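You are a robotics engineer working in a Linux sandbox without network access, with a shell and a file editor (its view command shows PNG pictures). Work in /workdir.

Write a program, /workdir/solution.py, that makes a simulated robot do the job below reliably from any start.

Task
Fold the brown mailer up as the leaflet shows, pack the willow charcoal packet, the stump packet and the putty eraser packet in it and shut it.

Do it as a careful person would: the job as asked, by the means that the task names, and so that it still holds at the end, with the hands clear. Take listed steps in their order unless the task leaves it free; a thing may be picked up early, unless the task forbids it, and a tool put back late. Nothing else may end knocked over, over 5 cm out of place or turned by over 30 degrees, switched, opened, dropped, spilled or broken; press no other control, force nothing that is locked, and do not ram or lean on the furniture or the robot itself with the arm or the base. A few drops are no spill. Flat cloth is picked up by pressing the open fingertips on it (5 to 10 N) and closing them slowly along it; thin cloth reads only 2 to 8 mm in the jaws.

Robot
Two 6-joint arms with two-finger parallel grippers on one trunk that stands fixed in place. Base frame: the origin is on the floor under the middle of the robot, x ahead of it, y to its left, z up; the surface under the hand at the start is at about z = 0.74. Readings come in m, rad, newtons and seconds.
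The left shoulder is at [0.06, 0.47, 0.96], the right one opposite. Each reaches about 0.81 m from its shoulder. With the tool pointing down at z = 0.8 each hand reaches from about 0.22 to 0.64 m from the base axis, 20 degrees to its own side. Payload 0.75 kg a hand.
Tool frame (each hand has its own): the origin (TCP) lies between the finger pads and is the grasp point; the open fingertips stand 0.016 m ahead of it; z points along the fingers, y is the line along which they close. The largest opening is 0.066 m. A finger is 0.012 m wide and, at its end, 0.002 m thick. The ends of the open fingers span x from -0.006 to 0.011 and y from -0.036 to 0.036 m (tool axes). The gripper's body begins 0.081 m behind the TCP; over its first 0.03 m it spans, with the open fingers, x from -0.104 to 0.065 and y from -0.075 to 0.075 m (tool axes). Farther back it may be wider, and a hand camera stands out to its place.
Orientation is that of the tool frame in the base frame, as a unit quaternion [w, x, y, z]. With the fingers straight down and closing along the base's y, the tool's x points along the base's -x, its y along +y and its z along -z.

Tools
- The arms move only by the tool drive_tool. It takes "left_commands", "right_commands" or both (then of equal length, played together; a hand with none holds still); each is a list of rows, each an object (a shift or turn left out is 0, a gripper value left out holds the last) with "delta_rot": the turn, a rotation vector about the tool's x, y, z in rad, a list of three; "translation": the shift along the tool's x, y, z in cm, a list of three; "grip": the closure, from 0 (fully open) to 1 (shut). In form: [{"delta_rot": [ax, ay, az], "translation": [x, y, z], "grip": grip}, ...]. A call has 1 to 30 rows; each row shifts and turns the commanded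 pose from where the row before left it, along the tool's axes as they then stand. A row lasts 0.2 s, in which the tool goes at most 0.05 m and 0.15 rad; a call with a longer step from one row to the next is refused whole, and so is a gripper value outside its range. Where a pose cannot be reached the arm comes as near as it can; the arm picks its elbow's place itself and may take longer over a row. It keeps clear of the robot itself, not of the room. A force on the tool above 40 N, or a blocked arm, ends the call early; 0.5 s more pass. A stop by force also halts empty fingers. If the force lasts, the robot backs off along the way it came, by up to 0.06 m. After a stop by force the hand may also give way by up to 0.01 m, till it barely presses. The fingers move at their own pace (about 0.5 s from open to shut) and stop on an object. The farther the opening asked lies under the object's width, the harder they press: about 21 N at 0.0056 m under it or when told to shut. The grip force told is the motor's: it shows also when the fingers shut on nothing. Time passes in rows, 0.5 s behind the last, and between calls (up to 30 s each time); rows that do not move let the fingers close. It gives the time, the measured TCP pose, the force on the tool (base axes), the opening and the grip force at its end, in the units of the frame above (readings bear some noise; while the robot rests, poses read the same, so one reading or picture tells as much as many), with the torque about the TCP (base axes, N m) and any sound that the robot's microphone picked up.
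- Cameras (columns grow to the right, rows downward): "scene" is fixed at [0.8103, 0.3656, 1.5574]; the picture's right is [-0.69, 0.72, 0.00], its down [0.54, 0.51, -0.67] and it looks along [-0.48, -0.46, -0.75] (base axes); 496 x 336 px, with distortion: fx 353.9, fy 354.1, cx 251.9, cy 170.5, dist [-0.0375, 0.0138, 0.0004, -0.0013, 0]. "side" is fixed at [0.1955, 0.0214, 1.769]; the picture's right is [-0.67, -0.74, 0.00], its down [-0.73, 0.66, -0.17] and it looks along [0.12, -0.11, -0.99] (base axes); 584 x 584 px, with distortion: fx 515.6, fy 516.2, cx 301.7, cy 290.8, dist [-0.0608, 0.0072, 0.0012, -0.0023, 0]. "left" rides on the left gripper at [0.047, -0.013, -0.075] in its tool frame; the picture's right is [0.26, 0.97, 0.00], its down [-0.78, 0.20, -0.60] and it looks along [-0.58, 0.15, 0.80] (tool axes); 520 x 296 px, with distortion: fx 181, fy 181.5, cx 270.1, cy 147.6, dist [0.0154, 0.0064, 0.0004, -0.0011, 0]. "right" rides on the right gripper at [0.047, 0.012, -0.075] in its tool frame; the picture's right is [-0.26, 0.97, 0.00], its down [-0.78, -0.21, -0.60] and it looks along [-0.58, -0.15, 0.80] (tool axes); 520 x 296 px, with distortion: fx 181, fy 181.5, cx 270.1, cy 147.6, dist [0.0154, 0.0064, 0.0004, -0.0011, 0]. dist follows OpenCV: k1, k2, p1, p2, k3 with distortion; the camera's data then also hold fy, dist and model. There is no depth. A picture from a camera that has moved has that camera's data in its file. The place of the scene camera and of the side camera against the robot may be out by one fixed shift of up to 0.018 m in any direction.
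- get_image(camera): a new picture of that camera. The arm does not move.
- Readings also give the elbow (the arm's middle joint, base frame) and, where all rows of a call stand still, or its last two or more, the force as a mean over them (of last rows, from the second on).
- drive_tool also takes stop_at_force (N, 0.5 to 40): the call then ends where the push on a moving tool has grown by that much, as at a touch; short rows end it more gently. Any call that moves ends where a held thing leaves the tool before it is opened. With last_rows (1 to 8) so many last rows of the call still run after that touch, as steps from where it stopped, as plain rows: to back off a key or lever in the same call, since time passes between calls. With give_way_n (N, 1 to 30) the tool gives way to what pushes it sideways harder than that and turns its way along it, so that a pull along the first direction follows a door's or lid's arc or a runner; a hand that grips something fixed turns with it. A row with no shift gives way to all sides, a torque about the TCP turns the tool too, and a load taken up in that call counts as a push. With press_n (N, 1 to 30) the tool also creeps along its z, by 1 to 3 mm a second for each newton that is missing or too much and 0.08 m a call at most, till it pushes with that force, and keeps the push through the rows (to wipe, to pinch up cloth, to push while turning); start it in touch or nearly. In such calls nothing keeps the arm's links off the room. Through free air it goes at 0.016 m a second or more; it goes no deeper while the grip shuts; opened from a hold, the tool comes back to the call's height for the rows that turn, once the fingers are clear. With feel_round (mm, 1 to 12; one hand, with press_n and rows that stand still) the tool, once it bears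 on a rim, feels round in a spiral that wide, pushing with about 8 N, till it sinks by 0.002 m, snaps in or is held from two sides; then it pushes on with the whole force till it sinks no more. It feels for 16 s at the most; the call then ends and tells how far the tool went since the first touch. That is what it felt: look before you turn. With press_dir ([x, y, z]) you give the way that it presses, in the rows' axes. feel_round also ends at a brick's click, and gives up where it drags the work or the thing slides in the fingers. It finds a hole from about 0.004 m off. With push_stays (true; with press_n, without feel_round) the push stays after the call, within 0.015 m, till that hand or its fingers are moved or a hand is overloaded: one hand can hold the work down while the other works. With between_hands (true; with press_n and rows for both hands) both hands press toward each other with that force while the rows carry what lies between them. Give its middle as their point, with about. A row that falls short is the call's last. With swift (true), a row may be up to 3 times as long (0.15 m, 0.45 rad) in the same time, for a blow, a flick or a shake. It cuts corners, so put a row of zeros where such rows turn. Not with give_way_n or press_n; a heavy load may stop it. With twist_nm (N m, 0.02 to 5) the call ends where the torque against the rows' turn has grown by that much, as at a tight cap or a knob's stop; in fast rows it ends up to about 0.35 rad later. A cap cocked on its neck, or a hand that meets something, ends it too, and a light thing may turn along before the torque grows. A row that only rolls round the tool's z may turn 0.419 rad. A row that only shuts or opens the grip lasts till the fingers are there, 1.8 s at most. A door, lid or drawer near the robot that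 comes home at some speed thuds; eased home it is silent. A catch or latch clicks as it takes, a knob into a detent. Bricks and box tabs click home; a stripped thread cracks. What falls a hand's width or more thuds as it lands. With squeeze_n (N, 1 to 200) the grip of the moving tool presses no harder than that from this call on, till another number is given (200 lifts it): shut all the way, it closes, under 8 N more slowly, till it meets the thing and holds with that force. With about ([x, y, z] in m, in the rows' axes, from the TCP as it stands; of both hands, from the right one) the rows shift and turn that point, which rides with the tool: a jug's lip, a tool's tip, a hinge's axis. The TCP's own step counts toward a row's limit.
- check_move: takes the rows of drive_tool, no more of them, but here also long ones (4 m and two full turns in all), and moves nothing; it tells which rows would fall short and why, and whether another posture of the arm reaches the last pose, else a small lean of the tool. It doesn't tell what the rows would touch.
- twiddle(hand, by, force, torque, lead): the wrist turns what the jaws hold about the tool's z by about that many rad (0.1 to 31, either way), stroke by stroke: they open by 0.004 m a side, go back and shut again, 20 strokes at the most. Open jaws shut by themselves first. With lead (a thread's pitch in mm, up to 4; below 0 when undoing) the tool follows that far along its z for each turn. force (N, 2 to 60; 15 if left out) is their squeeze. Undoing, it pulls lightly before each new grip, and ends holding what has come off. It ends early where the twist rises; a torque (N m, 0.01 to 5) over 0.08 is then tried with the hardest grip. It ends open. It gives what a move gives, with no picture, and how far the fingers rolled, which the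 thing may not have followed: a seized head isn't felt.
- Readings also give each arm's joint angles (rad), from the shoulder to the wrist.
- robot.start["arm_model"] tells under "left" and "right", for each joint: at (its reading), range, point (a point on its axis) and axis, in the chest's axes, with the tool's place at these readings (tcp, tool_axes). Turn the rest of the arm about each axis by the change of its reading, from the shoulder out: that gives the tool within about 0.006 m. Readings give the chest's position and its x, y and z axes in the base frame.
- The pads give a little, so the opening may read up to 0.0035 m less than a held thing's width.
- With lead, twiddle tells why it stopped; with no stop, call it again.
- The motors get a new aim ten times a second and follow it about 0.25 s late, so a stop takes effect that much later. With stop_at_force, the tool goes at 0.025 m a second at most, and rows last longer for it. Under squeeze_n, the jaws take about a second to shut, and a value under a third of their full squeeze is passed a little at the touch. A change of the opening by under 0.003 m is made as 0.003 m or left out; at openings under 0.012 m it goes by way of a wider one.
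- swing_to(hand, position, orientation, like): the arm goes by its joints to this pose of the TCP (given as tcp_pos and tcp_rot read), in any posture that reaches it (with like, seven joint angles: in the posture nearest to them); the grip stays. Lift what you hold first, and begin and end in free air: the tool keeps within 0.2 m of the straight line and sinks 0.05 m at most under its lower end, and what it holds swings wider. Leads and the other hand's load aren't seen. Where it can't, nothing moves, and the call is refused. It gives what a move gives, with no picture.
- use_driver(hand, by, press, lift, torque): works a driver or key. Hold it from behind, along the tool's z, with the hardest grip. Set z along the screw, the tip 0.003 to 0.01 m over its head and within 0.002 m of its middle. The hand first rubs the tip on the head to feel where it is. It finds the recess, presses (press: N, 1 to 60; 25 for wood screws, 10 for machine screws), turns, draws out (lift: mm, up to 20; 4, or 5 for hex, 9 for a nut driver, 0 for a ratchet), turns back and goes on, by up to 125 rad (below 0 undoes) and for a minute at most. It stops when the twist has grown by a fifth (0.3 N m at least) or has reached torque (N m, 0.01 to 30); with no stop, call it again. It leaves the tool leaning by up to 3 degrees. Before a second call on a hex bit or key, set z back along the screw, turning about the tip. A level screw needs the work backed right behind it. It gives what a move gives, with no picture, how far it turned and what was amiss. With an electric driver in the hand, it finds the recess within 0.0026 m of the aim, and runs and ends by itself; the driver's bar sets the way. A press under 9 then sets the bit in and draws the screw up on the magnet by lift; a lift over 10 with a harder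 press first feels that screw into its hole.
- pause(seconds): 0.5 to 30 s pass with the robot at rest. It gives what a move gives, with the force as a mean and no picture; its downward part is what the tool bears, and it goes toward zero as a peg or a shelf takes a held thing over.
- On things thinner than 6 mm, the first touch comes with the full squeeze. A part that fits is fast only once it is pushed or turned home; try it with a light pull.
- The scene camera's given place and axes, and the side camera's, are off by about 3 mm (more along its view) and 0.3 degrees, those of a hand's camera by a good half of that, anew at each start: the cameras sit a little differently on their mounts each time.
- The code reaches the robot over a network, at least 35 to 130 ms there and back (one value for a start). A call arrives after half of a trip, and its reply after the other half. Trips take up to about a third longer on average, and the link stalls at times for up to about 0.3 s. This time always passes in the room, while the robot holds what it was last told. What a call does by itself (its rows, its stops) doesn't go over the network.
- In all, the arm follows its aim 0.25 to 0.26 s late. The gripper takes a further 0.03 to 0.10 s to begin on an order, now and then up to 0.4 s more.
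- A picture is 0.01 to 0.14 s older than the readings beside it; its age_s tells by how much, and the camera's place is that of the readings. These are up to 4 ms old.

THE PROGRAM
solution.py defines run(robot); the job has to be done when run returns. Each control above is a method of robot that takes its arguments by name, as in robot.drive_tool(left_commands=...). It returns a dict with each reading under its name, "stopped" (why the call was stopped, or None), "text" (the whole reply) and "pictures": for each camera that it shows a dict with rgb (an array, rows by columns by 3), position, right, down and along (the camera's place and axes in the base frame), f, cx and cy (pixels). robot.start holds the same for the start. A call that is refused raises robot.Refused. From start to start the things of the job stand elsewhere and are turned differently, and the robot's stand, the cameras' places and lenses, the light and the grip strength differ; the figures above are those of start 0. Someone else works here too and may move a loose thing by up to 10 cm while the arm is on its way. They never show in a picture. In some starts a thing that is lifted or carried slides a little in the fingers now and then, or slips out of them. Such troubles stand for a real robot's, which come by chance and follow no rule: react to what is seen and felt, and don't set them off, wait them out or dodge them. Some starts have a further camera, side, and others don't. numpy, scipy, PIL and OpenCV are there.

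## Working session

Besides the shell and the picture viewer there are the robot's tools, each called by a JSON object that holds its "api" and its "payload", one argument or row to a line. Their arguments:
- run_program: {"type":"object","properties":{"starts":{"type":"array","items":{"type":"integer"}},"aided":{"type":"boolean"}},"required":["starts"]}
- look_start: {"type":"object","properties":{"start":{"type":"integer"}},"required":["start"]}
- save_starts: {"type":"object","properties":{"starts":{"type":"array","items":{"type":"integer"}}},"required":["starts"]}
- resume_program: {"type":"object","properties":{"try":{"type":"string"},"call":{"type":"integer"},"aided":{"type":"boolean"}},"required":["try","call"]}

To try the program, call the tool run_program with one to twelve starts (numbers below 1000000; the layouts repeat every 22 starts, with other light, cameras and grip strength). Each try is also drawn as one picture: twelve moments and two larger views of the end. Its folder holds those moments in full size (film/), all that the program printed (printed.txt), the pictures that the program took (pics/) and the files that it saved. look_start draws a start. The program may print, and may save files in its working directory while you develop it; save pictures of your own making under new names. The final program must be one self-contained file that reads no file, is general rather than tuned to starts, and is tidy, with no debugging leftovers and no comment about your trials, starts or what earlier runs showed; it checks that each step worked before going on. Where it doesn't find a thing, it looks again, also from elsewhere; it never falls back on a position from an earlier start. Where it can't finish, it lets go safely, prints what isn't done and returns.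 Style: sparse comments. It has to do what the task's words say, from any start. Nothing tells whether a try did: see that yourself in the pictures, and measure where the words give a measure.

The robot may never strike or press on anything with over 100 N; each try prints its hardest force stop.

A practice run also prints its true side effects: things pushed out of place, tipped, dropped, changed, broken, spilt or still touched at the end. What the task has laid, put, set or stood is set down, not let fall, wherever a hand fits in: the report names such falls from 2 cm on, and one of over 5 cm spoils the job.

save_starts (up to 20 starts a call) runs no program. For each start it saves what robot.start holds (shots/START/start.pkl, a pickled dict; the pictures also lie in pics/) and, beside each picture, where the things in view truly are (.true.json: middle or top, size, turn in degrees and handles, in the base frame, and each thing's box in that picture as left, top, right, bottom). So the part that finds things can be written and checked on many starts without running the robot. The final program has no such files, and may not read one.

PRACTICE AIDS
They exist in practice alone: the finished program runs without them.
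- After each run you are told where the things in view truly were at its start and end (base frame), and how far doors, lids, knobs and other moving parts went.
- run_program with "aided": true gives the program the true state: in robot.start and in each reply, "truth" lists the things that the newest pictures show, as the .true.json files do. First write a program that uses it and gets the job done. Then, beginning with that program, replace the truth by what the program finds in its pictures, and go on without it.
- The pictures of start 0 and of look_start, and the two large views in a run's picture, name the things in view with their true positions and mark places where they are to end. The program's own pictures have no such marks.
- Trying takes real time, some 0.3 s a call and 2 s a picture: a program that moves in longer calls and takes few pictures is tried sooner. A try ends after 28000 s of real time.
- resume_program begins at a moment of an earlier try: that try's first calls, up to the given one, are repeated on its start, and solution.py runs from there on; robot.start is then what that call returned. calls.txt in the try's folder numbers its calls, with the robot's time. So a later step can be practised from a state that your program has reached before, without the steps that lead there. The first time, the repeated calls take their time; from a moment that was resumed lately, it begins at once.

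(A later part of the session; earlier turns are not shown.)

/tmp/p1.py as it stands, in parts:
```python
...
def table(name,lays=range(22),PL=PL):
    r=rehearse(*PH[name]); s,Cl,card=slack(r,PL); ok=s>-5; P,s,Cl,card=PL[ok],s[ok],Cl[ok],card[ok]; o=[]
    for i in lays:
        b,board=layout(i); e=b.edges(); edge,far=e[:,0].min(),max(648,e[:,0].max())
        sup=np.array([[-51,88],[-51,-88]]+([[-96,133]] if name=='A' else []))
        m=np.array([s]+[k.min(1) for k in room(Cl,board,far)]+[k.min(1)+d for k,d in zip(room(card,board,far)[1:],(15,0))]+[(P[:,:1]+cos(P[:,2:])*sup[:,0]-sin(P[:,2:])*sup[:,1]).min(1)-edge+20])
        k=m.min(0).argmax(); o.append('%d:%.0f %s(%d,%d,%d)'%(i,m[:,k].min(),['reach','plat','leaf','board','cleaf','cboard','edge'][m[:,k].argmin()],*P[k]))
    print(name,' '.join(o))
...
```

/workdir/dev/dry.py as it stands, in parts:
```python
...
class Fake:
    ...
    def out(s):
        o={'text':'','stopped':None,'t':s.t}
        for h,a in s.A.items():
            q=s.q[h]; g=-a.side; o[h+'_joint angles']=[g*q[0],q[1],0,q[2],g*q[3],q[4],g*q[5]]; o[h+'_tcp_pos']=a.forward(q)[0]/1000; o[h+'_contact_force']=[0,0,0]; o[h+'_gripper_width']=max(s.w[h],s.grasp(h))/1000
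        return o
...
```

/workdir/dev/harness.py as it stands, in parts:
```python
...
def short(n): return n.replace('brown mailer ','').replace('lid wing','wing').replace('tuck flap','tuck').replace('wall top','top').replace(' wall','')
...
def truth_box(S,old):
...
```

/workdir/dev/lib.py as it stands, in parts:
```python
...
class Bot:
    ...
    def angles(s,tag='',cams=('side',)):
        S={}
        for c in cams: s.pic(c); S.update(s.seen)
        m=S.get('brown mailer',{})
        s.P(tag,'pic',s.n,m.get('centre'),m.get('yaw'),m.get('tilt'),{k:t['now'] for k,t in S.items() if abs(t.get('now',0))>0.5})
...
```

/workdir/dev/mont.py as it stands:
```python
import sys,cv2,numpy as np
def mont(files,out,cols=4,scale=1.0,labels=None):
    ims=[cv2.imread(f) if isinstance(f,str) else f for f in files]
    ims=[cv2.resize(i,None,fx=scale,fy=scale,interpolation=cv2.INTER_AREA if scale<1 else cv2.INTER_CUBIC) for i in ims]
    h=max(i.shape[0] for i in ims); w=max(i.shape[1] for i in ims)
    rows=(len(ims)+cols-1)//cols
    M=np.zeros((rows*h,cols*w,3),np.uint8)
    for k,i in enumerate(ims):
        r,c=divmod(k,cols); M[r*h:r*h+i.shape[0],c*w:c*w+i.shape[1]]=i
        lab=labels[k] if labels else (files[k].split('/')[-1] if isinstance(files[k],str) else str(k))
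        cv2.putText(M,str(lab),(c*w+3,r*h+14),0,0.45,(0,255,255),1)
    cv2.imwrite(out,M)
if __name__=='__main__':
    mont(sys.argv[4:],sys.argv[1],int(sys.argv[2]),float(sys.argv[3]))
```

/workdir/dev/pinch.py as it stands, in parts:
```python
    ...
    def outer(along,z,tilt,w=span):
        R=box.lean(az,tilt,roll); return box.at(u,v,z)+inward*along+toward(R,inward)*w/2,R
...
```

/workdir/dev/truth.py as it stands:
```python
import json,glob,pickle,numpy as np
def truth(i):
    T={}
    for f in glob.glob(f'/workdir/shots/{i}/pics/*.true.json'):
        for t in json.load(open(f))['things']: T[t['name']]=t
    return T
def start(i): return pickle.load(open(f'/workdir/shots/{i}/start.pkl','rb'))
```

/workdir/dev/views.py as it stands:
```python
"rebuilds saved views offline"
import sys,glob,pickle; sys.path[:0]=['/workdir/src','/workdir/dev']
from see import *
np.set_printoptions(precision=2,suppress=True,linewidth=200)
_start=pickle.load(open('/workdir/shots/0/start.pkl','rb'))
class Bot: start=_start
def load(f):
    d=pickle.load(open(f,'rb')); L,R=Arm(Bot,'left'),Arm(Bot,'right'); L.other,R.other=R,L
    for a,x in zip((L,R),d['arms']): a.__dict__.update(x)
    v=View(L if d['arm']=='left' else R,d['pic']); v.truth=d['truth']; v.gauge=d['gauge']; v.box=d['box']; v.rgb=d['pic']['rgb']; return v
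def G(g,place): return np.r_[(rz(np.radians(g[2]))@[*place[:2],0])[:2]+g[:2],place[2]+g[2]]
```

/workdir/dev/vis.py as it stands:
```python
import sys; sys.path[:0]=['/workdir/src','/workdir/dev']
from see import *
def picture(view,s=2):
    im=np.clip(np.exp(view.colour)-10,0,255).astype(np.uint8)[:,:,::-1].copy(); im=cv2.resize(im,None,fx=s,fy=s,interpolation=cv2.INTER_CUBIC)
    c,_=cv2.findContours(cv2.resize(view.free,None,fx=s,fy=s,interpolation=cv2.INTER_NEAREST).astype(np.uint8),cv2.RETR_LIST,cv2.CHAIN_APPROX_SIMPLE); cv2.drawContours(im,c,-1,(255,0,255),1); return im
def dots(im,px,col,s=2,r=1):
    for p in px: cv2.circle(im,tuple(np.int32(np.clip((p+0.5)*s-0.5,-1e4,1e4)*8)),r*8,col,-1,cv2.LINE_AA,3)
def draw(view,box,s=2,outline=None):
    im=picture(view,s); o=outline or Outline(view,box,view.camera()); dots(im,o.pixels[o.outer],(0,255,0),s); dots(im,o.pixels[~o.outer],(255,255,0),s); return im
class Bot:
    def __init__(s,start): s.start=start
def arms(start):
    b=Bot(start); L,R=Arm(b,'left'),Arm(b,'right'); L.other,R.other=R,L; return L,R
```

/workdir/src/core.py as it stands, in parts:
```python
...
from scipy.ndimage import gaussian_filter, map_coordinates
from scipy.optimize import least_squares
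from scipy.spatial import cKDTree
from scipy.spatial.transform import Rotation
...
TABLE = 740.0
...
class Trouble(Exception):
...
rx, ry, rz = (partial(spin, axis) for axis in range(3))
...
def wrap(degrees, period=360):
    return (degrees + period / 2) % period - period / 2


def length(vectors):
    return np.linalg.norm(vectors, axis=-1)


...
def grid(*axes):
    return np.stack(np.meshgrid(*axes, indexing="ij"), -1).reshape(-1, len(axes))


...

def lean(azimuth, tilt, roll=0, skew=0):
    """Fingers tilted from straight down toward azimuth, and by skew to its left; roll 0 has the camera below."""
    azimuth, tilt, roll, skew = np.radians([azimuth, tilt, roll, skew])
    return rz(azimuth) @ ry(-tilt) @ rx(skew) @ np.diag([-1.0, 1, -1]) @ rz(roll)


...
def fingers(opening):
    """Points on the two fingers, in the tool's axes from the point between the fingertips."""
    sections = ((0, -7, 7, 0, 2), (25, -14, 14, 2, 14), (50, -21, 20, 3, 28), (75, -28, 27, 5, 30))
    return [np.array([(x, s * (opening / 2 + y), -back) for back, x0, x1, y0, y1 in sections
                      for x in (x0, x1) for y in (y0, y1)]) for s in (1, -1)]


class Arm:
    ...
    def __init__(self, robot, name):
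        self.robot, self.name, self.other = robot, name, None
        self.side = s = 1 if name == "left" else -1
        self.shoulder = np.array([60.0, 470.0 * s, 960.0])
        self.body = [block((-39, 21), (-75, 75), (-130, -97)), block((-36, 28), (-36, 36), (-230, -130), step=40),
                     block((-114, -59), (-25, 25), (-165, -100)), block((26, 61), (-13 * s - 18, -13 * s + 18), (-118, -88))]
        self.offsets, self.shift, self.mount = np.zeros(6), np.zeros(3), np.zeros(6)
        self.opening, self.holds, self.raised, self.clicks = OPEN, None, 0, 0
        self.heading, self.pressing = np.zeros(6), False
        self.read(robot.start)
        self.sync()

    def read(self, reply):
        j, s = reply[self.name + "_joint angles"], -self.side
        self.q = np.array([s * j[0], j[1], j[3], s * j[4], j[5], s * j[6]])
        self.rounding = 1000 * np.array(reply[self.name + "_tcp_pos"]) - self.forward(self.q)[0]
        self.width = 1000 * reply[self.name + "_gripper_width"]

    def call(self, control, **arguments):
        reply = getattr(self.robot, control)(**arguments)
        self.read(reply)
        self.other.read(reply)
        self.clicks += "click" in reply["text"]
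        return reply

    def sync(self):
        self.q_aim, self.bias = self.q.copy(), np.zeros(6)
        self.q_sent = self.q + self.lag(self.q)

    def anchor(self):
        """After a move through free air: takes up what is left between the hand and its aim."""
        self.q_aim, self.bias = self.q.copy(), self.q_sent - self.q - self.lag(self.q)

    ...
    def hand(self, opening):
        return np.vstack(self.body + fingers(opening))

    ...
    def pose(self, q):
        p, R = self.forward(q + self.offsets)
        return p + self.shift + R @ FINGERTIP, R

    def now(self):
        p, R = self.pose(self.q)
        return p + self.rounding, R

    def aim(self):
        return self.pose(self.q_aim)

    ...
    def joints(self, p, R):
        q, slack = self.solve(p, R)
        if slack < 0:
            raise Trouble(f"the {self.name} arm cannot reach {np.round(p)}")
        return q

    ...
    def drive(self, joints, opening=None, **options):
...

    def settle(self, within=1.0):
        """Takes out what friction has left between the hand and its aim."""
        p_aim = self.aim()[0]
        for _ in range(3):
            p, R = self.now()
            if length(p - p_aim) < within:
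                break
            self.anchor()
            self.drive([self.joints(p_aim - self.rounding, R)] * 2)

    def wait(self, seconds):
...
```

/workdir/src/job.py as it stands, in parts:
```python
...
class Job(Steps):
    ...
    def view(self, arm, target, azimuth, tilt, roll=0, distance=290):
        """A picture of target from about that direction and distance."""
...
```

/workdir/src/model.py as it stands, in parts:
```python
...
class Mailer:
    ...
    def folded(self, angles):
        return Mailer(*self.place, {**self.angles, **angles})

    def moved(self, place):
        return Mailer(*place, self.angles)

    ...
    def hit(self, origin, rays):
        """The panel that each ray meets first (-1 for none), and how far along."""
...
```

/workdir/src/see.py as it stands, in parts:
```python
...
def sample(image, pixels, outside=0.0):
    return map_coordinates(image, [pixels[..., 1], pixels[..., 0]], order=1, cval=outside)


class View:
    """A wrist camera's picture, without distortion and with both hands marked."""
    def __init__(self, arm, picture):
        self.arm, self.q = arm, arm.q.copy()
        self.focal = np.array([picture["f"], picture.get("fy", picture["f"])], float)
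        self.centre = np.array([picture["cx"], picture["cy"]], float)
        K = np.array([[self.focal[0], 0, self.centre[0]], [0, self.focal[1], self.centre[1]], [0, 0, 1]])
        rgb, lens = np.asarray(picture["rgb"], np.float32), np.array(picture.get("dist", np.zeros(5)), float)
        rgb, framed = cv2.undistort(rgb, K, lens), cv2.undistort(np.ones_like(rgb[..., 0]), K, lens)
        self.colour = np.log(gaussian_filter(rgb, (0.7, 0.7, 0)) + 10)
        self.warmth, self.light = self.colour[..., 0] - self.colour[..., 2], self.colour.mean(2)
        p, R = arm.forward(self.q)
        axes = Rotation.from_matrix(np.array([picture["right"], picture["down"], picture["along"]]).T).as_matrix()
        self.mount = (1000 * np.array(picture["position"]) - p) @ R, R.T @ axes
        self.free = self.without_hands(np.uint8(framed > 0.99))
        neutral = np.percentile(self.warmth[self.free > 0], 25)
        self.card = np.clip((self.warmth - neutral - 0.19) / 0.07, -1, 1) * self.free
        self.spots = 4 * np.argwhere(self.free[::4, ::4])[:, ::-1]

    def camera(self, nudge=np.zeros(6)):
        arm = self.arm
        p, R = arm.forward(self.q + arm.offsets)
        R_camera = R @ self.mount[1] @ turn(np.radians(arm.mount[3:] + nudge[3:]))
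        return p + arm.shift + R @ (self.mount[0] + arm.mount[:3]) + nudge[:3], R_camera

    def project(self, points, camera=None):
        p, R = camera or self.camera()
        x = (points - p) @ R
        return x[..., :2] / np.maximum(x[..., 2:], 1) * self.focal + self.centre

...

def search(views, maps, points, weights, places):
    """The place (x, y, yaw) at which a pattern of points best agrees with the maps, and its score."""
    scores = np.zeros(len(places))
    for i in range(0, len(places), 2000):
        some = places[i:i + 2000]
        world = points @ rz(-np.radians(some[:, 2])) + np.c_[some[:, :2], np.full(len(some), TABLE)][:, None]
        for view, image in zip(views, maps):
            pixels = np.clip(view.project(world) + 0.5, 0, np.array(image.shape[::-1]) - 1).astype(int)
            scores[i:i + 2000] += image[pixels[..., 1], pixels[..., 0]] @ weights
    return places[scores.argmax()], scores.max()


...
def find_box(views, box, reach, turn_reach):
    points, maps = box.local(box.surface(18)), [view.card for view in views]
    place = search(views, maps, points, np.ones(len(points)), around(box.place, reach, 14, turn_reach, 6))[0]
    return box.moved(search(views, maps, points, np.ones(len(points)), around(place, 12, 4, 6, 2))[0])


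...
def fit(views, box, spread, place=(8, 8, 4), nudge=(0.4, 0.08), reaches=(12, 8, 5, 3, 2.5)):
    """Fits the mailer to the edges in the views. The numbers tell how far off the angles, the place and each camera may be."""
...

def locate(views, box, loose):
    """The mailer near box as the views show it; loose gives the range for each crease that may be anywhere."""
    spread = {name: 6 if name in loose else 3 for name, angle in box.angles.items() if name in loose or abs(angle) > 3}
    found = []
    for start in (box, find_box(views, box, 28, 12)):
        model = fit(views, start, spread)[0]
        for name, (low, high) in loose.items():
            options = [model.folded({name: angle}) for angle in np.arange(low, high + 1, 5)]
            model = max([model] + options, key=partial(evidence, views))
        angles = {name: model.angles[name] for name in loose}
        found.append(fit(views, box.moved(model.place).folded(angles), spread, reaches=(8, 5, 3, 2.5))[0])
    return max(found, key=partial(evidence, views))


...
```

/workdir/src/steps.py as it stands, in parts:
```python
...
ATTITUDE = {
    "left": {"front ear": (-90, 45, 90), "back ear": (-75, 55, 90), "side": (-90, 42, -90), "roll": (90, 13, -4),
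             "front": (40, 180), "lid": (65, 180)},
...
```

```bash
cd /workdir && cat > dev/relook.py <<'E'
"python3 dev/relook.py RUN [numbers]: locate again offline; with numbers draws them"
import sys; sys.path[:0]=['/workdir/dev']
from views import *
from vis import *
from mont import mont
import time
def ab(k): return k.replace('left ','L').replace('right ','R').replace('front ear','fe').replace('back ear','be')
if __name__=='__main__':
  ims=[]
  for run in sys.argv[1].split(','):
    for f in sorted(glob.glob(f'/workdir/runs/{run}/l0*.pkl')):
        n=int(f[-8:-4])
        if sys.argv[2:] and str(n) not in sys.argv[2:]: continue
        d=pickle.load(open(f,'rb')); vs=[load(f'/workdir/runs/{run}/v%04d.pkl'%k) for k in d['views']]; t=time.time(); e=locate(vs,d['before'],d['loose']); b=d['truth']
        print(run,n,vs[0].arm.name[0],e.place-b.place,'ag %.2f'%e.agreement,' '.join('%s %.0f>%.0f(%.0f)'%(ab(k),d['before'].angles[k],e.angles[k],b.angles[k]) for k in b.angles if k in d['seen'] and (k in d['loose'] or abs(e.angles[k]-b.angles[k])>3)),'%.1fs'%(time.time()-t))
        if sys.argv[2:]: ims+=[draw(vs[0],e)]
  if ims: mont(ims,'/workdir/v/a.png',2,0.7 if len(ims)>2 else 0.9,['']*len(ims))
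E
python3 dev/relook.py 080_start18,078_start8,075_start12,079_start6,080_start6 | cut -c1-150; python3 dev/relook.py 080_start18 199 102 279 306 >/dev/null
```

```text
080_start18 76 l [ 0.08 -0.12  0.1 ] ag 0.83 Lbe 27>17(19) 0.4s
080_start18 102 l [0.31 0.42 0.01] ag 0.71 back 36>33(33) Lbe 25>23(22) 0.7s
080_start18 131 l [-0.4   0.24 -0.11] ag 0.70 back 85>74(73) Lbe 0>2(3) 0.8s
080_start18 153 l [-0.05  0.13  0.26] ag 0.72 Lfe 27>14(15) 0.4s
080_start18 175 l [0.18 0.16 0.15] ag 0.69 Lfe 27>36(37) 0.4s
080_start18 199 l [-0.6  -0.08  0.06] ag 0.66 front 16>19(18) Lfe 25>25(37) 0.7s
080_start18 227 l [ 0.27 -0.19  0.06] ag 0.68 front 85>86(88) Lfe 0>5(5) 0.8s
080_start18 245 l [-0.02 -0.02 -0.3 ] ag 0.77 Rfe 0>0(-11) 0.2s
080_start18 251 l [-2.03  0.34 -0.23] ag 0.80  0.2s
080_start18 279 l [-0.1  -0.08 -0.  ] ag 0.80 Lfe 85>89(90) 0.7s
080_start18 306 l [ 0.05 -0.45  0.17] ag 0.82 Lbe 85>74(76) 0.7s
080_start18 334 l [-0.47 -1.42  0.04] ag 0.78  0.6s
080_start18 342 l [-0.66 -0.68  0.  ] ag 0.76  0.2s
080_start18 391 l [ 0.03 -0.55 -0.05] ag 0.70 Ltop 90>90(94) 0.2s
080_start18 409 r [5.52 3.17 1.36] ag 0.51 front 85>85(90) Ltop 94>91(95) 0.2s
080_start18 427 r [3.69 1.97 0.46] ag 0.64 front 90>85(90) 0.7s
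080_start18 435 r [5.92 1.63 1.17] ag 0.53 front 90>84(90) Louter 90>86(90) 0.3s
080_start18 453 r [4.6  1.39 0.99] ag 0.53 front 90>84(90) Rfe 85>88(94) 0.7s
080_start18 461 r [3.46 1.98 0.83] ag 0.57 front 90>84(90) 0.2s
080_start18 487 r [1.61 1.56 0.05] ag 0.76  0.6s
080_start18 495 r [1.04 3.09 0.24] ag 0.61 front 90>86(90) 0.3s
080_start18 540 r [2.74 1.67 0.3 ] ag 0.55 front 90>85(89) Louter 90>85(89) 0.3s
080_start18 548 r [ 1.96  0.59 -0.33] ag 0.77 front 89>86(89) Louter 89>86(90) Rinner 90>90(99) 0.3s
080_start18 561 r [ 1.11  0.21 -0.41] ag 0.75 Rtop 90>90(80) 0.6s
080_start18 569 r [ 1.97 -0.36 -0.38] ag 0.68 front 89>85(89) Louter 90>85(90) 0.3s
080_start18 606 r [ 1.72 -0.1  -0.39] ag 0.75  0.3s
080_start18 641 r [ 2.46 -0.28 -0.43] ag 0.73  0.3s
078_start8 81 l [ 0.46 -0.13  0.19] ag 0.83 Lfe 27>12(14) 0.4s
078_start8 103 l [ 0.26  0.81 -0.08] ag 0.87 Lfe 25>22(22) 0.4s
078_start8 132 l [ 0.21  1.33 -0.14] ag 0.84 Lbe 27>10(11) 0.4s
078_start8 158 l [1.01 1.42 0.05] ag 0.73 back 36>32(31) Lbe 25>19(20) 0.7s
078_start8 187 l [ 0.67  0.98 -0.09] ag 0.81 back 85>73(74) Lbe 0>2(3) 0.8s
078_start8 211 l [ 0.68  1.04 -0.13] ag 0.80 front 16>17(17) Lfe 25>25(23) 0.7s
078_start8 239 l [1.09 1.22 0.03] ag 0.82 front 85>85(86) Lfe 0>-20(3) 0.8s
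075_start12 72 l [-0.29 -0.48  0.11] ag 0.82 Lbe 27>26(27) 0.4s
075_start12 98 l [-0.62  1.45 -0.09] ag 0.78 back 36>33(33) Lbe 25>29(28) 0.7s
075_start12 127 l [-1.09 -0.01  0.03] ag 0.80 back 85>73(73) Lbe 0>4(4) 0.8s
075_start12 147 l [-1.    0.11  0.13] ag 0.80 Lfe 27>27(29) 0.4s
075_start12 171 l [-0.72 -0.54  0.12] ag 0.76 front 16>18(18) Lfe 25>25(29) 0.7s
075_start12 199 l [-0.5  -0.35  0.23] ag 0.78 front 85>86(87) Lfe 0>4(4) 0.8s
079_start6 81 l [1.1  0.64 0.  ] ag 0.85 Lbe 19>3(2) 0.4s
079_start6 107 l [ 20.28 188.82  -2.58] ag 0.03 back 36>60(-0) Lbe 25>50(3) 0.7s
080_start6 74 l [ 2.17 -0.2   0.05] ag 0.83 Lbe 19>14(14) 0.4s
```

View /workdir/v/a.png

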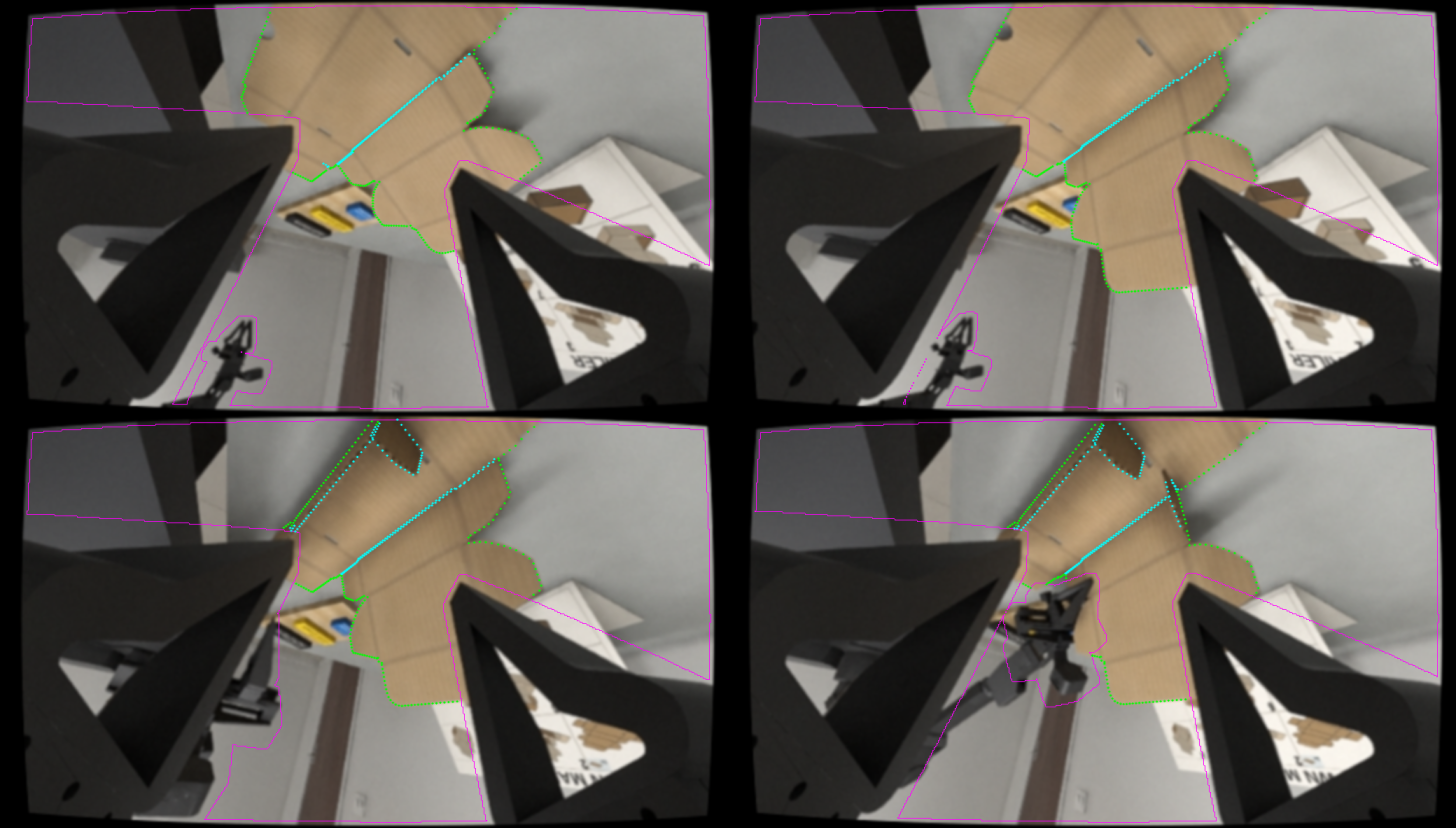

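```bash
cd /workdir && mkdir -p old/v2 && cp src/*.py dev/harness.py dev/dry.py old/v2/ && python3 - <<'E'
import re
def sub(path,a,b,n=1):
    s=open(path).read(); assert s.count(a)>=1,(path,a); open(path,'w').write(s.replace(a,b) if n==0 else s.replace(a,b,n))
c='src/core.py'
sub(c,"from scipy.optimize import least_squares\nfrom scipy.spatial import cKDTree","from scipy.optimize import least_squares, minimize\nfrom scipy.spatial import ConvexHull, cKDTree")
sub(c,'''def lean(azimuth''','''def cuboid(size, place, level):
    """The corners of a block at place (x, y, yaw) that lies level mm over the table."""
    return grid(*np.outer(size, [-0.5, 0.5])) @ rz(-np.radians(place[2])) + [place[0], place[1], TABLE + level + size[2] / 2]


def lean(azimuth''')
sub(c,"        self.heading, self.pressing = np.zeros(6), False\n","        self.heading, self.pressing, self.load, self.greys = np.zeros(6), False, np.zeros((0, 3)), []\n")
sub(c,'''        reply = getattr(self.robot, control)(**arguments)
        self.read(reply)
        self.other.read(reply)
        self.clicks += "click" in reply["text"]
''','''        try:
            reply = getattr(self.robot, control)(**arguments)
        except self.robot.Refused as refusal:
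            raise Trouble(f"{control} was refused: {refusal}")
        if "left_tcp_pos" in reply:
            self.read(reply)
            self.other.read(reply)
        self.clicks += "click" in reply["text"]
''')
sub(c,"return np.vstack(self.body + fingers(opening))","return np.vstack([*self.body, *fingers(opening), self.load])")
sub(c,'''    def settle(self, within=1.0):
        """Takes out what friction has left between the hand and its aim."""
        p_aim = self.aim()[0]
        for _ in range(3):
            p, R = self.now()
            if length(p - p_aim) < within:
                break
            self.anchor()
            self.drive([self.joints(p_aim - self.rounding, R)] * 2)
''','''    def settle(self, within=1.5, tries=2):
        """Takes out what friction has left between the hand and its aim."""
        q_aim = self.q_aim
        for _ in range(tries):
            if length(self.now()[0] - self.pose(q_aim)[0]) > within:
                self.anchor()
                self.drive([q_aim] * 2)
''')
s='src/see.py'
sub(s,'''        neutral = np.percentile(self.warmth[self.free > 0], 25)
        self.card = np.clip((self.warmth - neutral - 0.19) / 0.07, -1, 1) * self.free
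''','''        plain = (self.free > 0) & (self.warmth < np.percentile(self.warmth[self.free > 0], 45))
        arm.greys.append(np.median((self.colour - self.light[..., None])[plain], axis=0))
        self.tint = np.moveaxis(self.colour - np.median(arm.greys, axis=0), 2, 0)
        self.card = np.clip((self.tint[0] - self.tint[2] - 0.19) / 0.07, -1, 1) * self.free
''')
sub(s,'''

def search(views''','''
    def likeness(self, colour):
        """From -1 where a pixel surely has another colour to 1 where it has this one."""
        red, green, blue = self.tint
        bright = np.percentile(self.light[self.free > 0], 75)
        maps = {"yellow": (green - blue - 0.8) / 0.25, "blue": (blue - red - 0.3) / 0.2,
                "black": np.minimum((bright - 0.4 - self.light) / 0.15, (0.25 - abs(red - blue)) / 0.1)}
        image = np.max([*maps.values(), (red - blue - 0.15) / 0.07], 0) if colour == "wood" else maps[colour]
        return cv2.morphologyEx(np.float32(np.clip(image, -1, 1)), cv2.MORPH_CLOSE, np.ones((5, 5))) * self.free

    def heights(self, box):
        """For each pixel, how high over the table it meets the mailer; negative where it doesn't."""
        camera, (rows, columns) = self.camera(), self.free.shape
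        rays = self.rays(grid(np.arange(0.5, rows, 2), np.arange(0.5, columns, 2))[:, ::-1], camera)
        panel, depth = box.hit(camera[0], rays)
        heights = np.where(panel < 0, -10, camera[0][2] + depth * rays[:, 2] - TABLE).reshape(rows // 2, -1)
        return cv2.dilate(cv2.resize(heights, (columns, rows), interpolation=cv2.INTER_NEAREST), np.ones((3, 3)))


def search(views''')
t=open(s).read(); t=t[:t.index('def locate(')]+'''def locate(views, box, loose, reach=28):
    """The mailer within reach of box as the views show it; loose gives the range for each crease that may be anywhere."""
    spread = {name: 6 if name in loose else 3 for name, angle in box.angles.items() if name in loose or abs(angle) > 3}
    found = []
    for start in (box, find_box(views, box, reach, 6 * np.ceil(reach / 20))):
        model = fit(views, start, spread)[0]
        for name, (low, high) in loose.items():
            options = [model.folded({name: angle}) for angle in np.arange(low, high + 1, 5)]
            model = max([model] + options, key=partial(evidence, views))
        angles = {name: model.angles[name] for name in loose}
        found.append(fit(views, box.moved(model.place).folded(angles), spread, reaches=(8, 5, 3, 2.5))[0])
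    return max(found, key=partial(evidence, views))


def find_block(view, likeness, size, level, spans):
    """The place within spans of a block with that size, colour and level, and how well the picture agrees (up to 1)."""
    xs, ys = (np.arange(low, high, 4.0) for low, high in spans)
    above = sample(likeness, view.project(grid(xs, ys, [TABLE + level + size[2] / 2]))).reshape(len(xs), -1)
    steps = 4 * np.arange(-1 - length(size) // 8, 2 + length(size) // 8)
    peaks = []
    for yaw in range(0, 180, 10):
        beyond = (abs(grid(steps, steps, [0]) @ rz(np.radians(yaw))) - np.divide(size, 2))[:, :2].max(1).reshape(len(steps), -1)
        inside, band = beyond < 0, abs(beyond - 8) < 6
        scores = cv2.filter2D(above, -1, inside / inside.sum() - 0.5 * band / band.sum(), borderType=cv2.BORDER_CONSTANT)
        i, j = np.unravel_index(scores.argmax(), scores.shape)
        peaks.append((scores.max(), xs[i], ys[j], yaw))
    start = np.array(max(peaks)[1:])

    def silhouette(place):
        hull = ConvexHull(view.project(cuboid(size, place, level)))
        return (pixels @ hull.equations[:, :2].T + hull.equations[:, 2]).max(1), hull.volume

    pixels = np.argwhere(likeness != 0)[:, ::-1]
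    pixels = pixels[silhouette(start)[0] < 14]
    values = likeness[pixels[:, 1], pixels[:, 0]]
    place = minimize(lambda place: -np.clip(0.5 - silhouette(place)[0], 0, 1) @ values, start, method="Nelder-Mead",
                     options={"initial_simplex": start + 4 * np.eye(4, 3), "xatol": 0.2, "fatol": 1, "maxfev": 90}).x
    beyond, area = silhouette(place)
    band = values[abs(beyond - 4) < 2] > 0
    return place, values[beyond < 0].sum() / area - band.sum() / (1 + len(band))
'''
open(s,'w').write(t)
E
cat > dev/blocks.py <<'E'
import sys; sys.path[:0]=['/workdir/dev']
from views import *
from vis import *
from mont import mont
from truth import truth,start
import time
PK={"willow charcoal": ("black",(115, 40, 16)), "stump": ("yellow",(105, 36, 16)), "putty eraser": ("blue",(50, 40, 16))}
SP=((200,660),(-600,420))
def show(v,res):
    im=picture(v,1)
    for size,place,level,q in res:
        cv2.polylines(im,[cv2.convexHull(np.int32(v.project(cuboid(size,place,level))))],True,(0,255,0) if q>0.45 else (0,0,255),1)
    return im
ims=[];lab=[]
if sys.argv[1]=='run':
  for f in sorted(glob.glob(f'/workdir/runs/{sys.argv[2]}/v0*.pkl')):
    if sys.argv[3:] and str(int(f[-8:-4])) not in sys.argv[3:]: continue
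    v=load(f); H=v.heights(v.box); out=[];res=[]; t=time.time()
    for n,(c,size) in PK.items():
        T=v.truth.get(n+' packet'); level=1000*T['centre'][2]-748 if T else 18
        p,q=find_block(v,v.likeness(c)*(H<level+16),size,level,SP); res.append((size,p,level,q))
        if T: e=p-G(v.gauge,[*(1000*np.array(T['centre'][:2])),T['yaw']]); e[2]=wrap(e[2],180); out.append('%s %s q %.2f'%(c,e.round(1),q))
        else: out.append('%s - q %.2f'%(c,q))
    p,q=find_block(v,v.likeness('wood')*(H<0),(140,260,18),0,SP); res.append(((140,260,18),p,0,q))
    print(f[-8:-4],*out,'board',p.round(0),'%.2f'%q,'%.1fs'%(time.time()-t)); ims.append(show(v,res)); lab.append(f[-8:-4])
else:
  from harness import truth_box,short
  for i in range(40):
    S=start(i); L,R=arms(S); v=View(R,S['pictures']['right']); T=truth(i); res=[]; out=[]
    H=v.heights(truth_box({short(k):t for k,t in T.items()},None))
    for n,(c,size) in PK.items():
        p,q=find_block(v,v.likeness(c),size,18,SP); res.append((size,p,18,q)); out.append('%.2f'%q)
    p,q=find_block(v,v.likeness('wood')*(H<0),(140,260,18),0,SP); res.append(((140,260,18),p,0,q)); out.append('%.2f'%q)
    ims.append(show(v,res)[:220,60:460]); lab.append(f'{i} '+' '.join(out))
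mont(ims,'/workdir/v/a.png',3 if len(ims)<13 else 5,0.9 if len(ims)<13 else 0.72,lab)
E
sed -i 's/a.__dict__.update(x)$/a.__dict__.update(x)/' dev/views.py; python3 dev/blocks.py run 080_start18 5 29 33 409 540 561 573 606 610 641 645 245
```

```text
0005 black [236.1 430.3  68.8] q 0.00 yellow [-35. 104. -85.] q 0.00 blue [ 13.3 -15.7   0.8] q 0.31 board [483. 282.  66.] 0.01 0.3s
0029 black [230.6 442.4  15.8] q 0.00 yellow [170.8 360.6  13.9] q 0.00 blue [102.8 292.6  10.3] q 0.00 board [457. 274.  -1.] -0.03 0.3s
0245 black [-100.5  352.1   73.5] q 0.25 yellow [-11.9  -6.6  10. ] q 0.19 blue [ 6.2  0.4 78. ] q 0.36 board [ 640. -517.   16.] 0.26 0.3s
0409 black [ 50.6 497.9 -66.5] q 0.04 yellow [130.2 284.2  60.4] q 0.00 blue [ 2.3 -0.6 -0.1] q 0.85 board [370. -20.  59.] 0.00 0.3s
0540 black [-25.9 178.5  40.5] q -0.10 yellow [-18.1 175.   41.1] q -0.28 blue [ 2.3  0.4 -0.5] q 0.83 board [384. -25.  56.] 0.11 0.4s
0561 black [-114.5  389.2    8.1] q 0.09 yellow [-2.4 -0.1  1.2] q 0.68 blue [1.9 0.4 2.2] q 0.74 board [ 399. -110.  147.] 0.06 0.4s
0573 black [ 1.5 -1.6 -0.3] q 0.53 yellow [ 2.3 -2.  -0.1] q 0.50 blue [ 3.7  0.3 -1.2] q 0.74 board [ 401. -110.  146.] 0.65 0.3s
0606 black [ 2.6 -0.  -0.2] q 0.78 yellow [ 1.5 -1.   0.2] q 0.79 blue [ 2.5  1.6 -1.8] q 0.57 board [415. -85. 147.] 0.23 0.3s
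0610 black [133.  -30.    7.2] q 0.11 yellow [ 2.2 -1.4 -0.2] q 0.47 blue [ 3.4  0.6 -0.7] q 0.75 board [ 401. -110.  146.] 0.72 0.4s
0641 black [-72.1 100.4  53.3] q 0.38 yellow [1.7 2.7 0.1] q 0.44 blue [ 3.4  0.9 -0.6] q 0.58 board [424. -70. 148.] 0.37 0.3s
0645 black [130.8 -27.1   7.5] q 0.12 yellow [ 261.2 -293.5   59.6] q 0.00 blue [ 3.1 -0.  -0.8] q 0.75 board [ 401. -110.  146.] 0.64 0.3s
```

View /workdir/v/a.png

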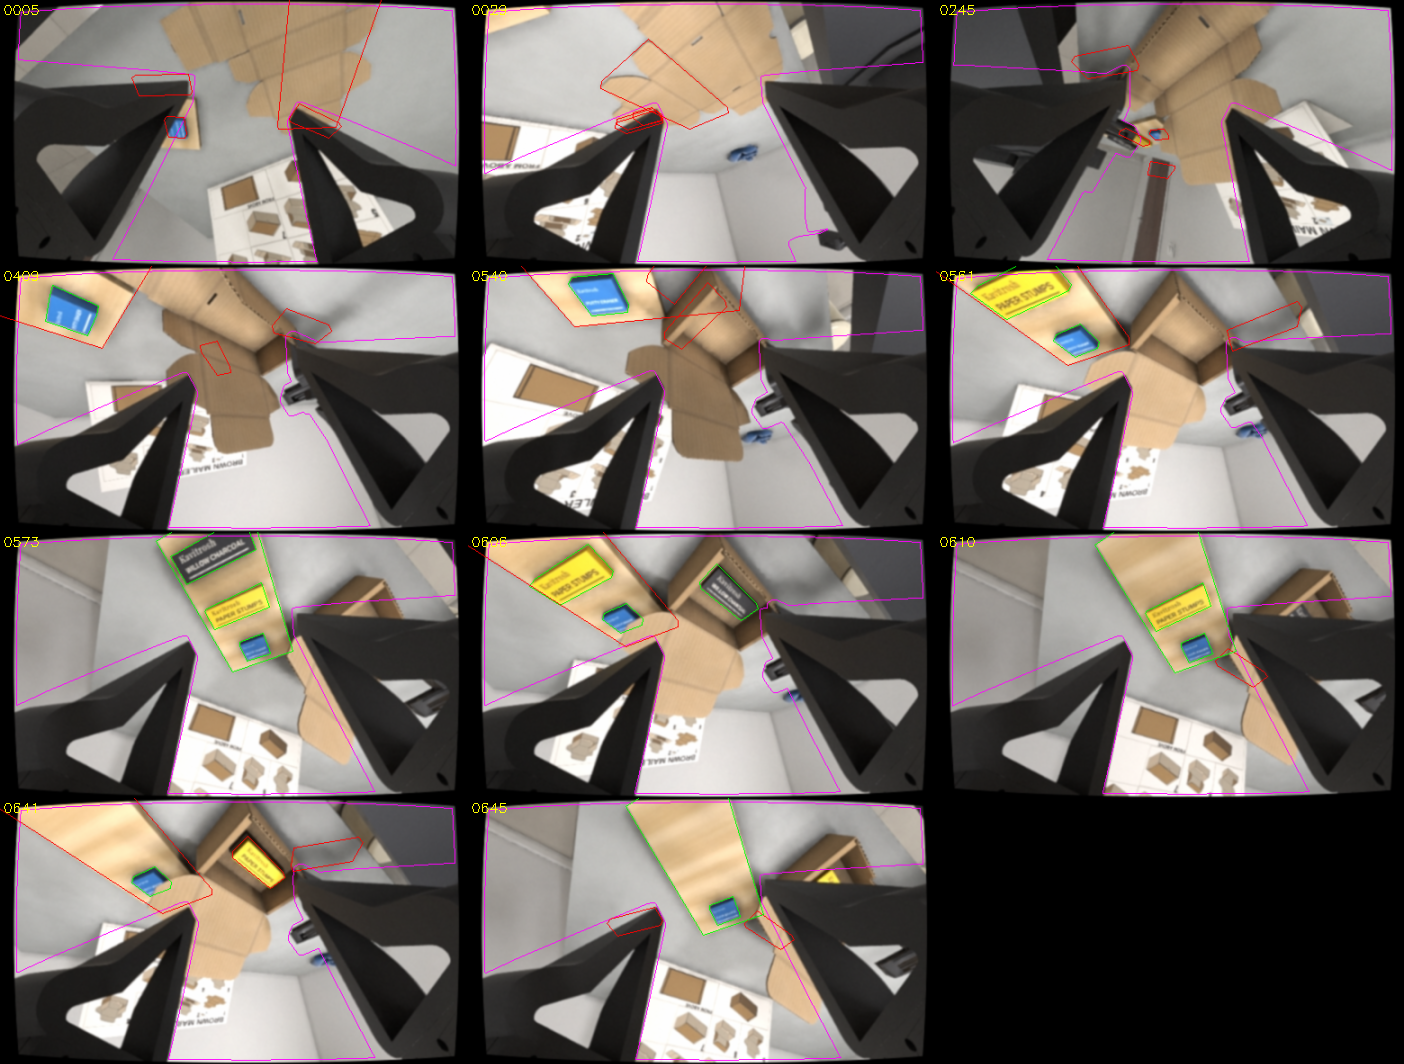

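```bash
cd /workdir && python3 dev/blocks.py starts; python3 - <<'E'
import sys; sys.path[:0]=['dev']
from views import *
for n,size,name in ((610,(105,36,16),'stump packet'),(641,(105,36,16),'stump packet'),(573,(115,40,16),'willow charcoal packet'),(606,(115,40,16),'willow charcoal packet'),(573,(50,40,16),'putty eraser packet'),(645,(100,100,18),None)):
    v=load('runs/080_start18/v%04d.pkl'%n); T=v.truth.get(name); pl=G(v.gauge,[*(1000*np.array(T['centre'][:2])),T['yaw']]) if T else [401,-110,146]
    m=np.zeros(v.free.shape,np.uint8); cv2.fillConvexPoly(m,cv2.convexHull(np.int32(v.project(cuboid(np.array(size)-[6,6,0],pl,1000*T['centre'][2]-748 if T else 0)))),1); r,g,b=v.tint
    print(n,name,'G-B',np.percentile((g-b)[m>0],[10,30,50,90]),'R-B',np.percentile((r-b)[m>0],[10,30,50,90]),'light',np.percentile(v.light[m>0],[10,30,50,70,90])-np.percentile(v.light[v.free>0],75),np.median(v.rgb[m>0],axis=0))
E
```

```text
610 stump packet G-B [0.81 0.9  0.94 1.03] R-B [0.92 1.01 1.06 1.2 ] light [-0.36 -0.25 -0.17 -0.09 -0.05] [246.  210.5  75. ]
641 stump packet G-B [0.81 0.85 0.89 1.06] R-B [0.85 0.89 0.93 1.21] light [-0.88 -0.24 -0.17 -0.12 -0.09] [254. 236.  89.]
573 willow charcoal packet G-B [-0.04 -0.03 -0.01  0.01] R-B [-0.03 -0.02  0.    0.04] light [-1.01 -0.94 -0.79 -0.43 -0.19] [74. 72. 73.]
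606 willow charcoal packet G-B [-0.04 -0.02 -0.01  0.05] R-B [-0.02 -0.01  0.01  0.14] light [-1.31 -0.88 -0.74 -0.46 -0.22] [82. 80. 82.]
573 putty eraser packet G-B [-0.43 -0.41 -0.37 -0.18] R-B [-0.95 -0.88 -0.79 -0.3 ] light [-0.94 -0.51 -0.47 -0.41 -0.24] [ 69.5 117.  179. ]
645 None G-B [0.19 0.2  0.23 0.26] R-B [0.31 0.33 0.37 0.41] light [-0.06 -0.02  0.01  0.06  0.1 ] [237. 203. 157.]
```

View /workdir/v/a.png

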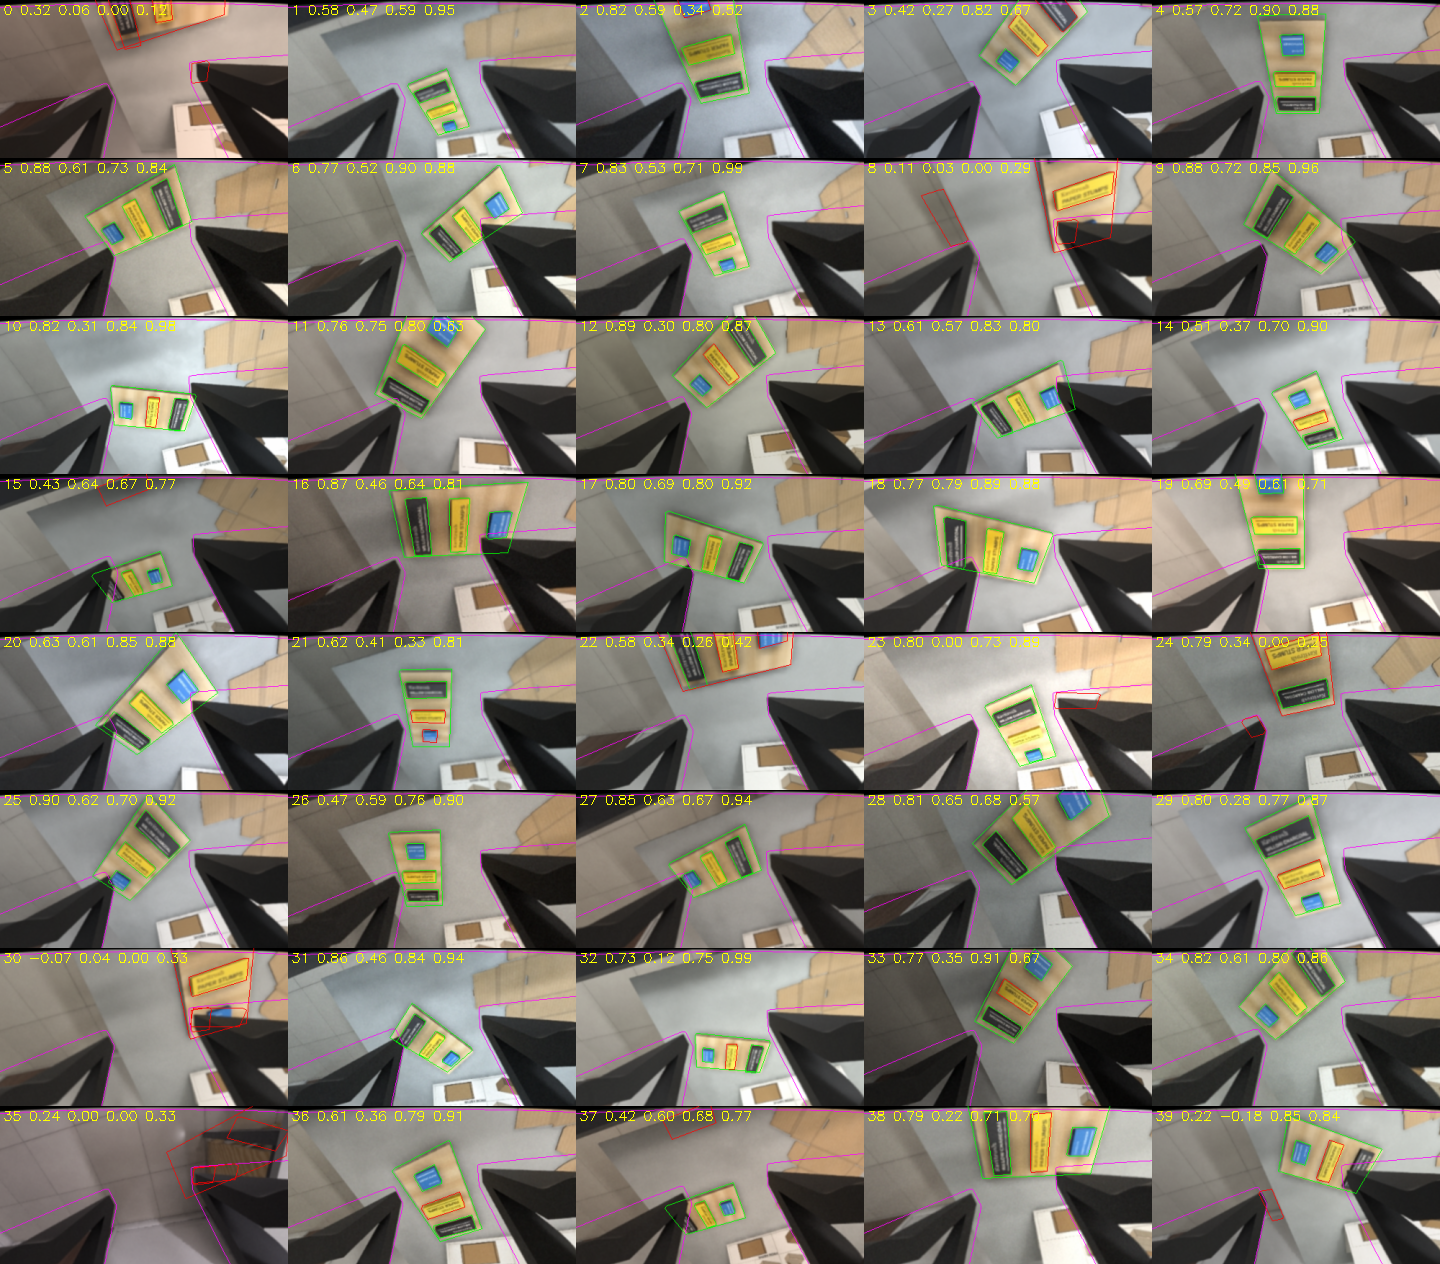

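```bash
cd /workdir && sed -i 's|"yellow": (green - blue - 0.8) / 0.25|"yellow": (2 * green - red - blue - 0.33) / 0.1|' src/see.py && python3 - <<'E'
import sys; sys.path[:0]=['dev']
from views import *
from vis import arms
from truth import truth,start
from harness import truth_box,short
out=[]
for i in range(40):
    S=start(i); L,R=arms(S); T=truth(i); b=truth_box({short(k):t for k,t in T.items()},None); o='%d'%i
    for A in (L,R):
        v=View(A,S['pictures'][A.name]); H=cv2.erode(v.heights(b),np.ones((41,41))); m=(H>-1)&(v.free>0); w=(v.tint[0]-v.tint[2])[m]
        if m.sum()>300: o+=' %s %.2f %.2f'%(A.name[0],*np.percentile(w,[20,60]))
    p,q=find_block(v,v.likeness('yellow'),(105,36,16),18,((200,660),(-600,420))); m=np.zeros(v.free.shape,np.uint8); cv2.fillConvexPoly(m,cv2.convexHull(np.int32(v.project(cuboid((95,26,16),p,18)))),1); r,g,bl=v.tint
    out.append(o+' | y q %.2f m %.2f'%(q,np.median((2*g-r-bl)[m>0])))
for a,b in zip(out[:20],out[20:]): print(a.ljust(60),b)
E
```

```text
0 l 0.38 0.39 r 0.37 0.39 | y q 0.25 m 0.69                  20 l 0.36 0.37 r 0.35 0.36 | y q 0.95 m 0.84
1 l 0.37 0.38 r 0.36 0.37 | y q 0.94 m 0.88                  21 l 0.38 0.39 r 0.36 0.38 | y q 0.79 m 0.88
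2 l 0.36 0.37 r 0.35 0.36 | y q 0.99 m 0.82                  22 l 0.37 0.38 r 0.35 0.37 | y q 0.52 m 0.81
3 l 0.36 0.37 r 0.35 0.36 | y q 0.99 m 0.73                  23 l 0.36 0.37 r 0.31 0.35 | y q 0.97 m 0.66
4 l 0.37 0.39 r 0.35 0.36 | y q 0.97 m 0.91                  24 l 0.38 0.40 r 0.36 0.37 | y q 0.99 m 0.69
5 l 0.38 0.39 r 0.36 0.38 | y q 0.98 m 0.82                  25 l 0.36 0.37 r 0.35 0.36 | y q 0.96 m 0.85
6 l 0.37 0.39 r 0.34 0.35 | y q 0.98 m 0.81                  26 l 0.39 0.41 r 0.38 0.39 | y q 0.93 m 0.91
7 l 0.37 0.38 r 0.36 0.37 | y q 0.96 m 0.84                  27 l 0.38 0.39 r 0.37 0.38 | y q 0.98 m 0.90
8 l 0.37 0.38 r 0.36 0.37 | y q 0.97 m 0.71                  28 l 0.38 0.40 r 0.36 0.38 | y q 1.00 m 0.82
9 l 0.36 0.38 r 0.36 0.37 | y q 0.99 m 0.89                  29 l 0.36 0.37 r 0.34 0.35 | y q 0.97 m 0.78
10 l 0.36 0.38 r 0.35 0.37 | y q 0.99 m 0.80                 30 l 0.37 0.39 r 0.36 0.37 | y q 0.96 m 0.71
11 l 0.37 0.38 r 0.35 0.37 | y q 0.99 m 0.88                 31 l 0.36 0.38 r 0.36 0.37 | y q 0.98 m 0.80
12 l 0.36 0.38 r 0.36 0.37 | y q 0.99 m 0.75                 32 l 0.37 0.38 r 0.36 0.37 | y q 0.98 m 0.77
13 l 0.37 0.38 r 0.35 0.36 | y q 0.94 m 0.85                 33 l 0.37 0.38 r 0.35 0.36 | y q 0.99 m 0.73
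14 l 0.36 0.38 r 0.35 0.36 | y q 0.89 m 0.83                 34 l 0.36 0.38 r 0.36 0.37 | y q 0.99 m 0.88
15 l 0.38 0.39 r 0.37 0.39 | y q 0.95 m 0.93                 35 l 0.39 0.40 | y q 0.00 m 0.03
16 l 0.38 0.39 | y q 0.97 m 0.79                             36 l 0.36 0.38 r 0.35 0.36 | y q 0.92 m 0.79
17 l 0.38 0.39 r 0.36 0.38 | y q 0.98 m 0.87                 37 l 0.37 0.38 r 0.36 0.37 | y q 0.94 m 0.89
18 l 0.38 0.39 r 0.36 0.37 | y q 0.98 m 0.93                 38 l 0.37 0.39 | y q 0.98 m 0.75
19 l 0.36 0.37 r 0.36 0.37 | y q 1.00 m 0.85                 39 l 0.36 0.37 | y q 0.97 m 0.65
```

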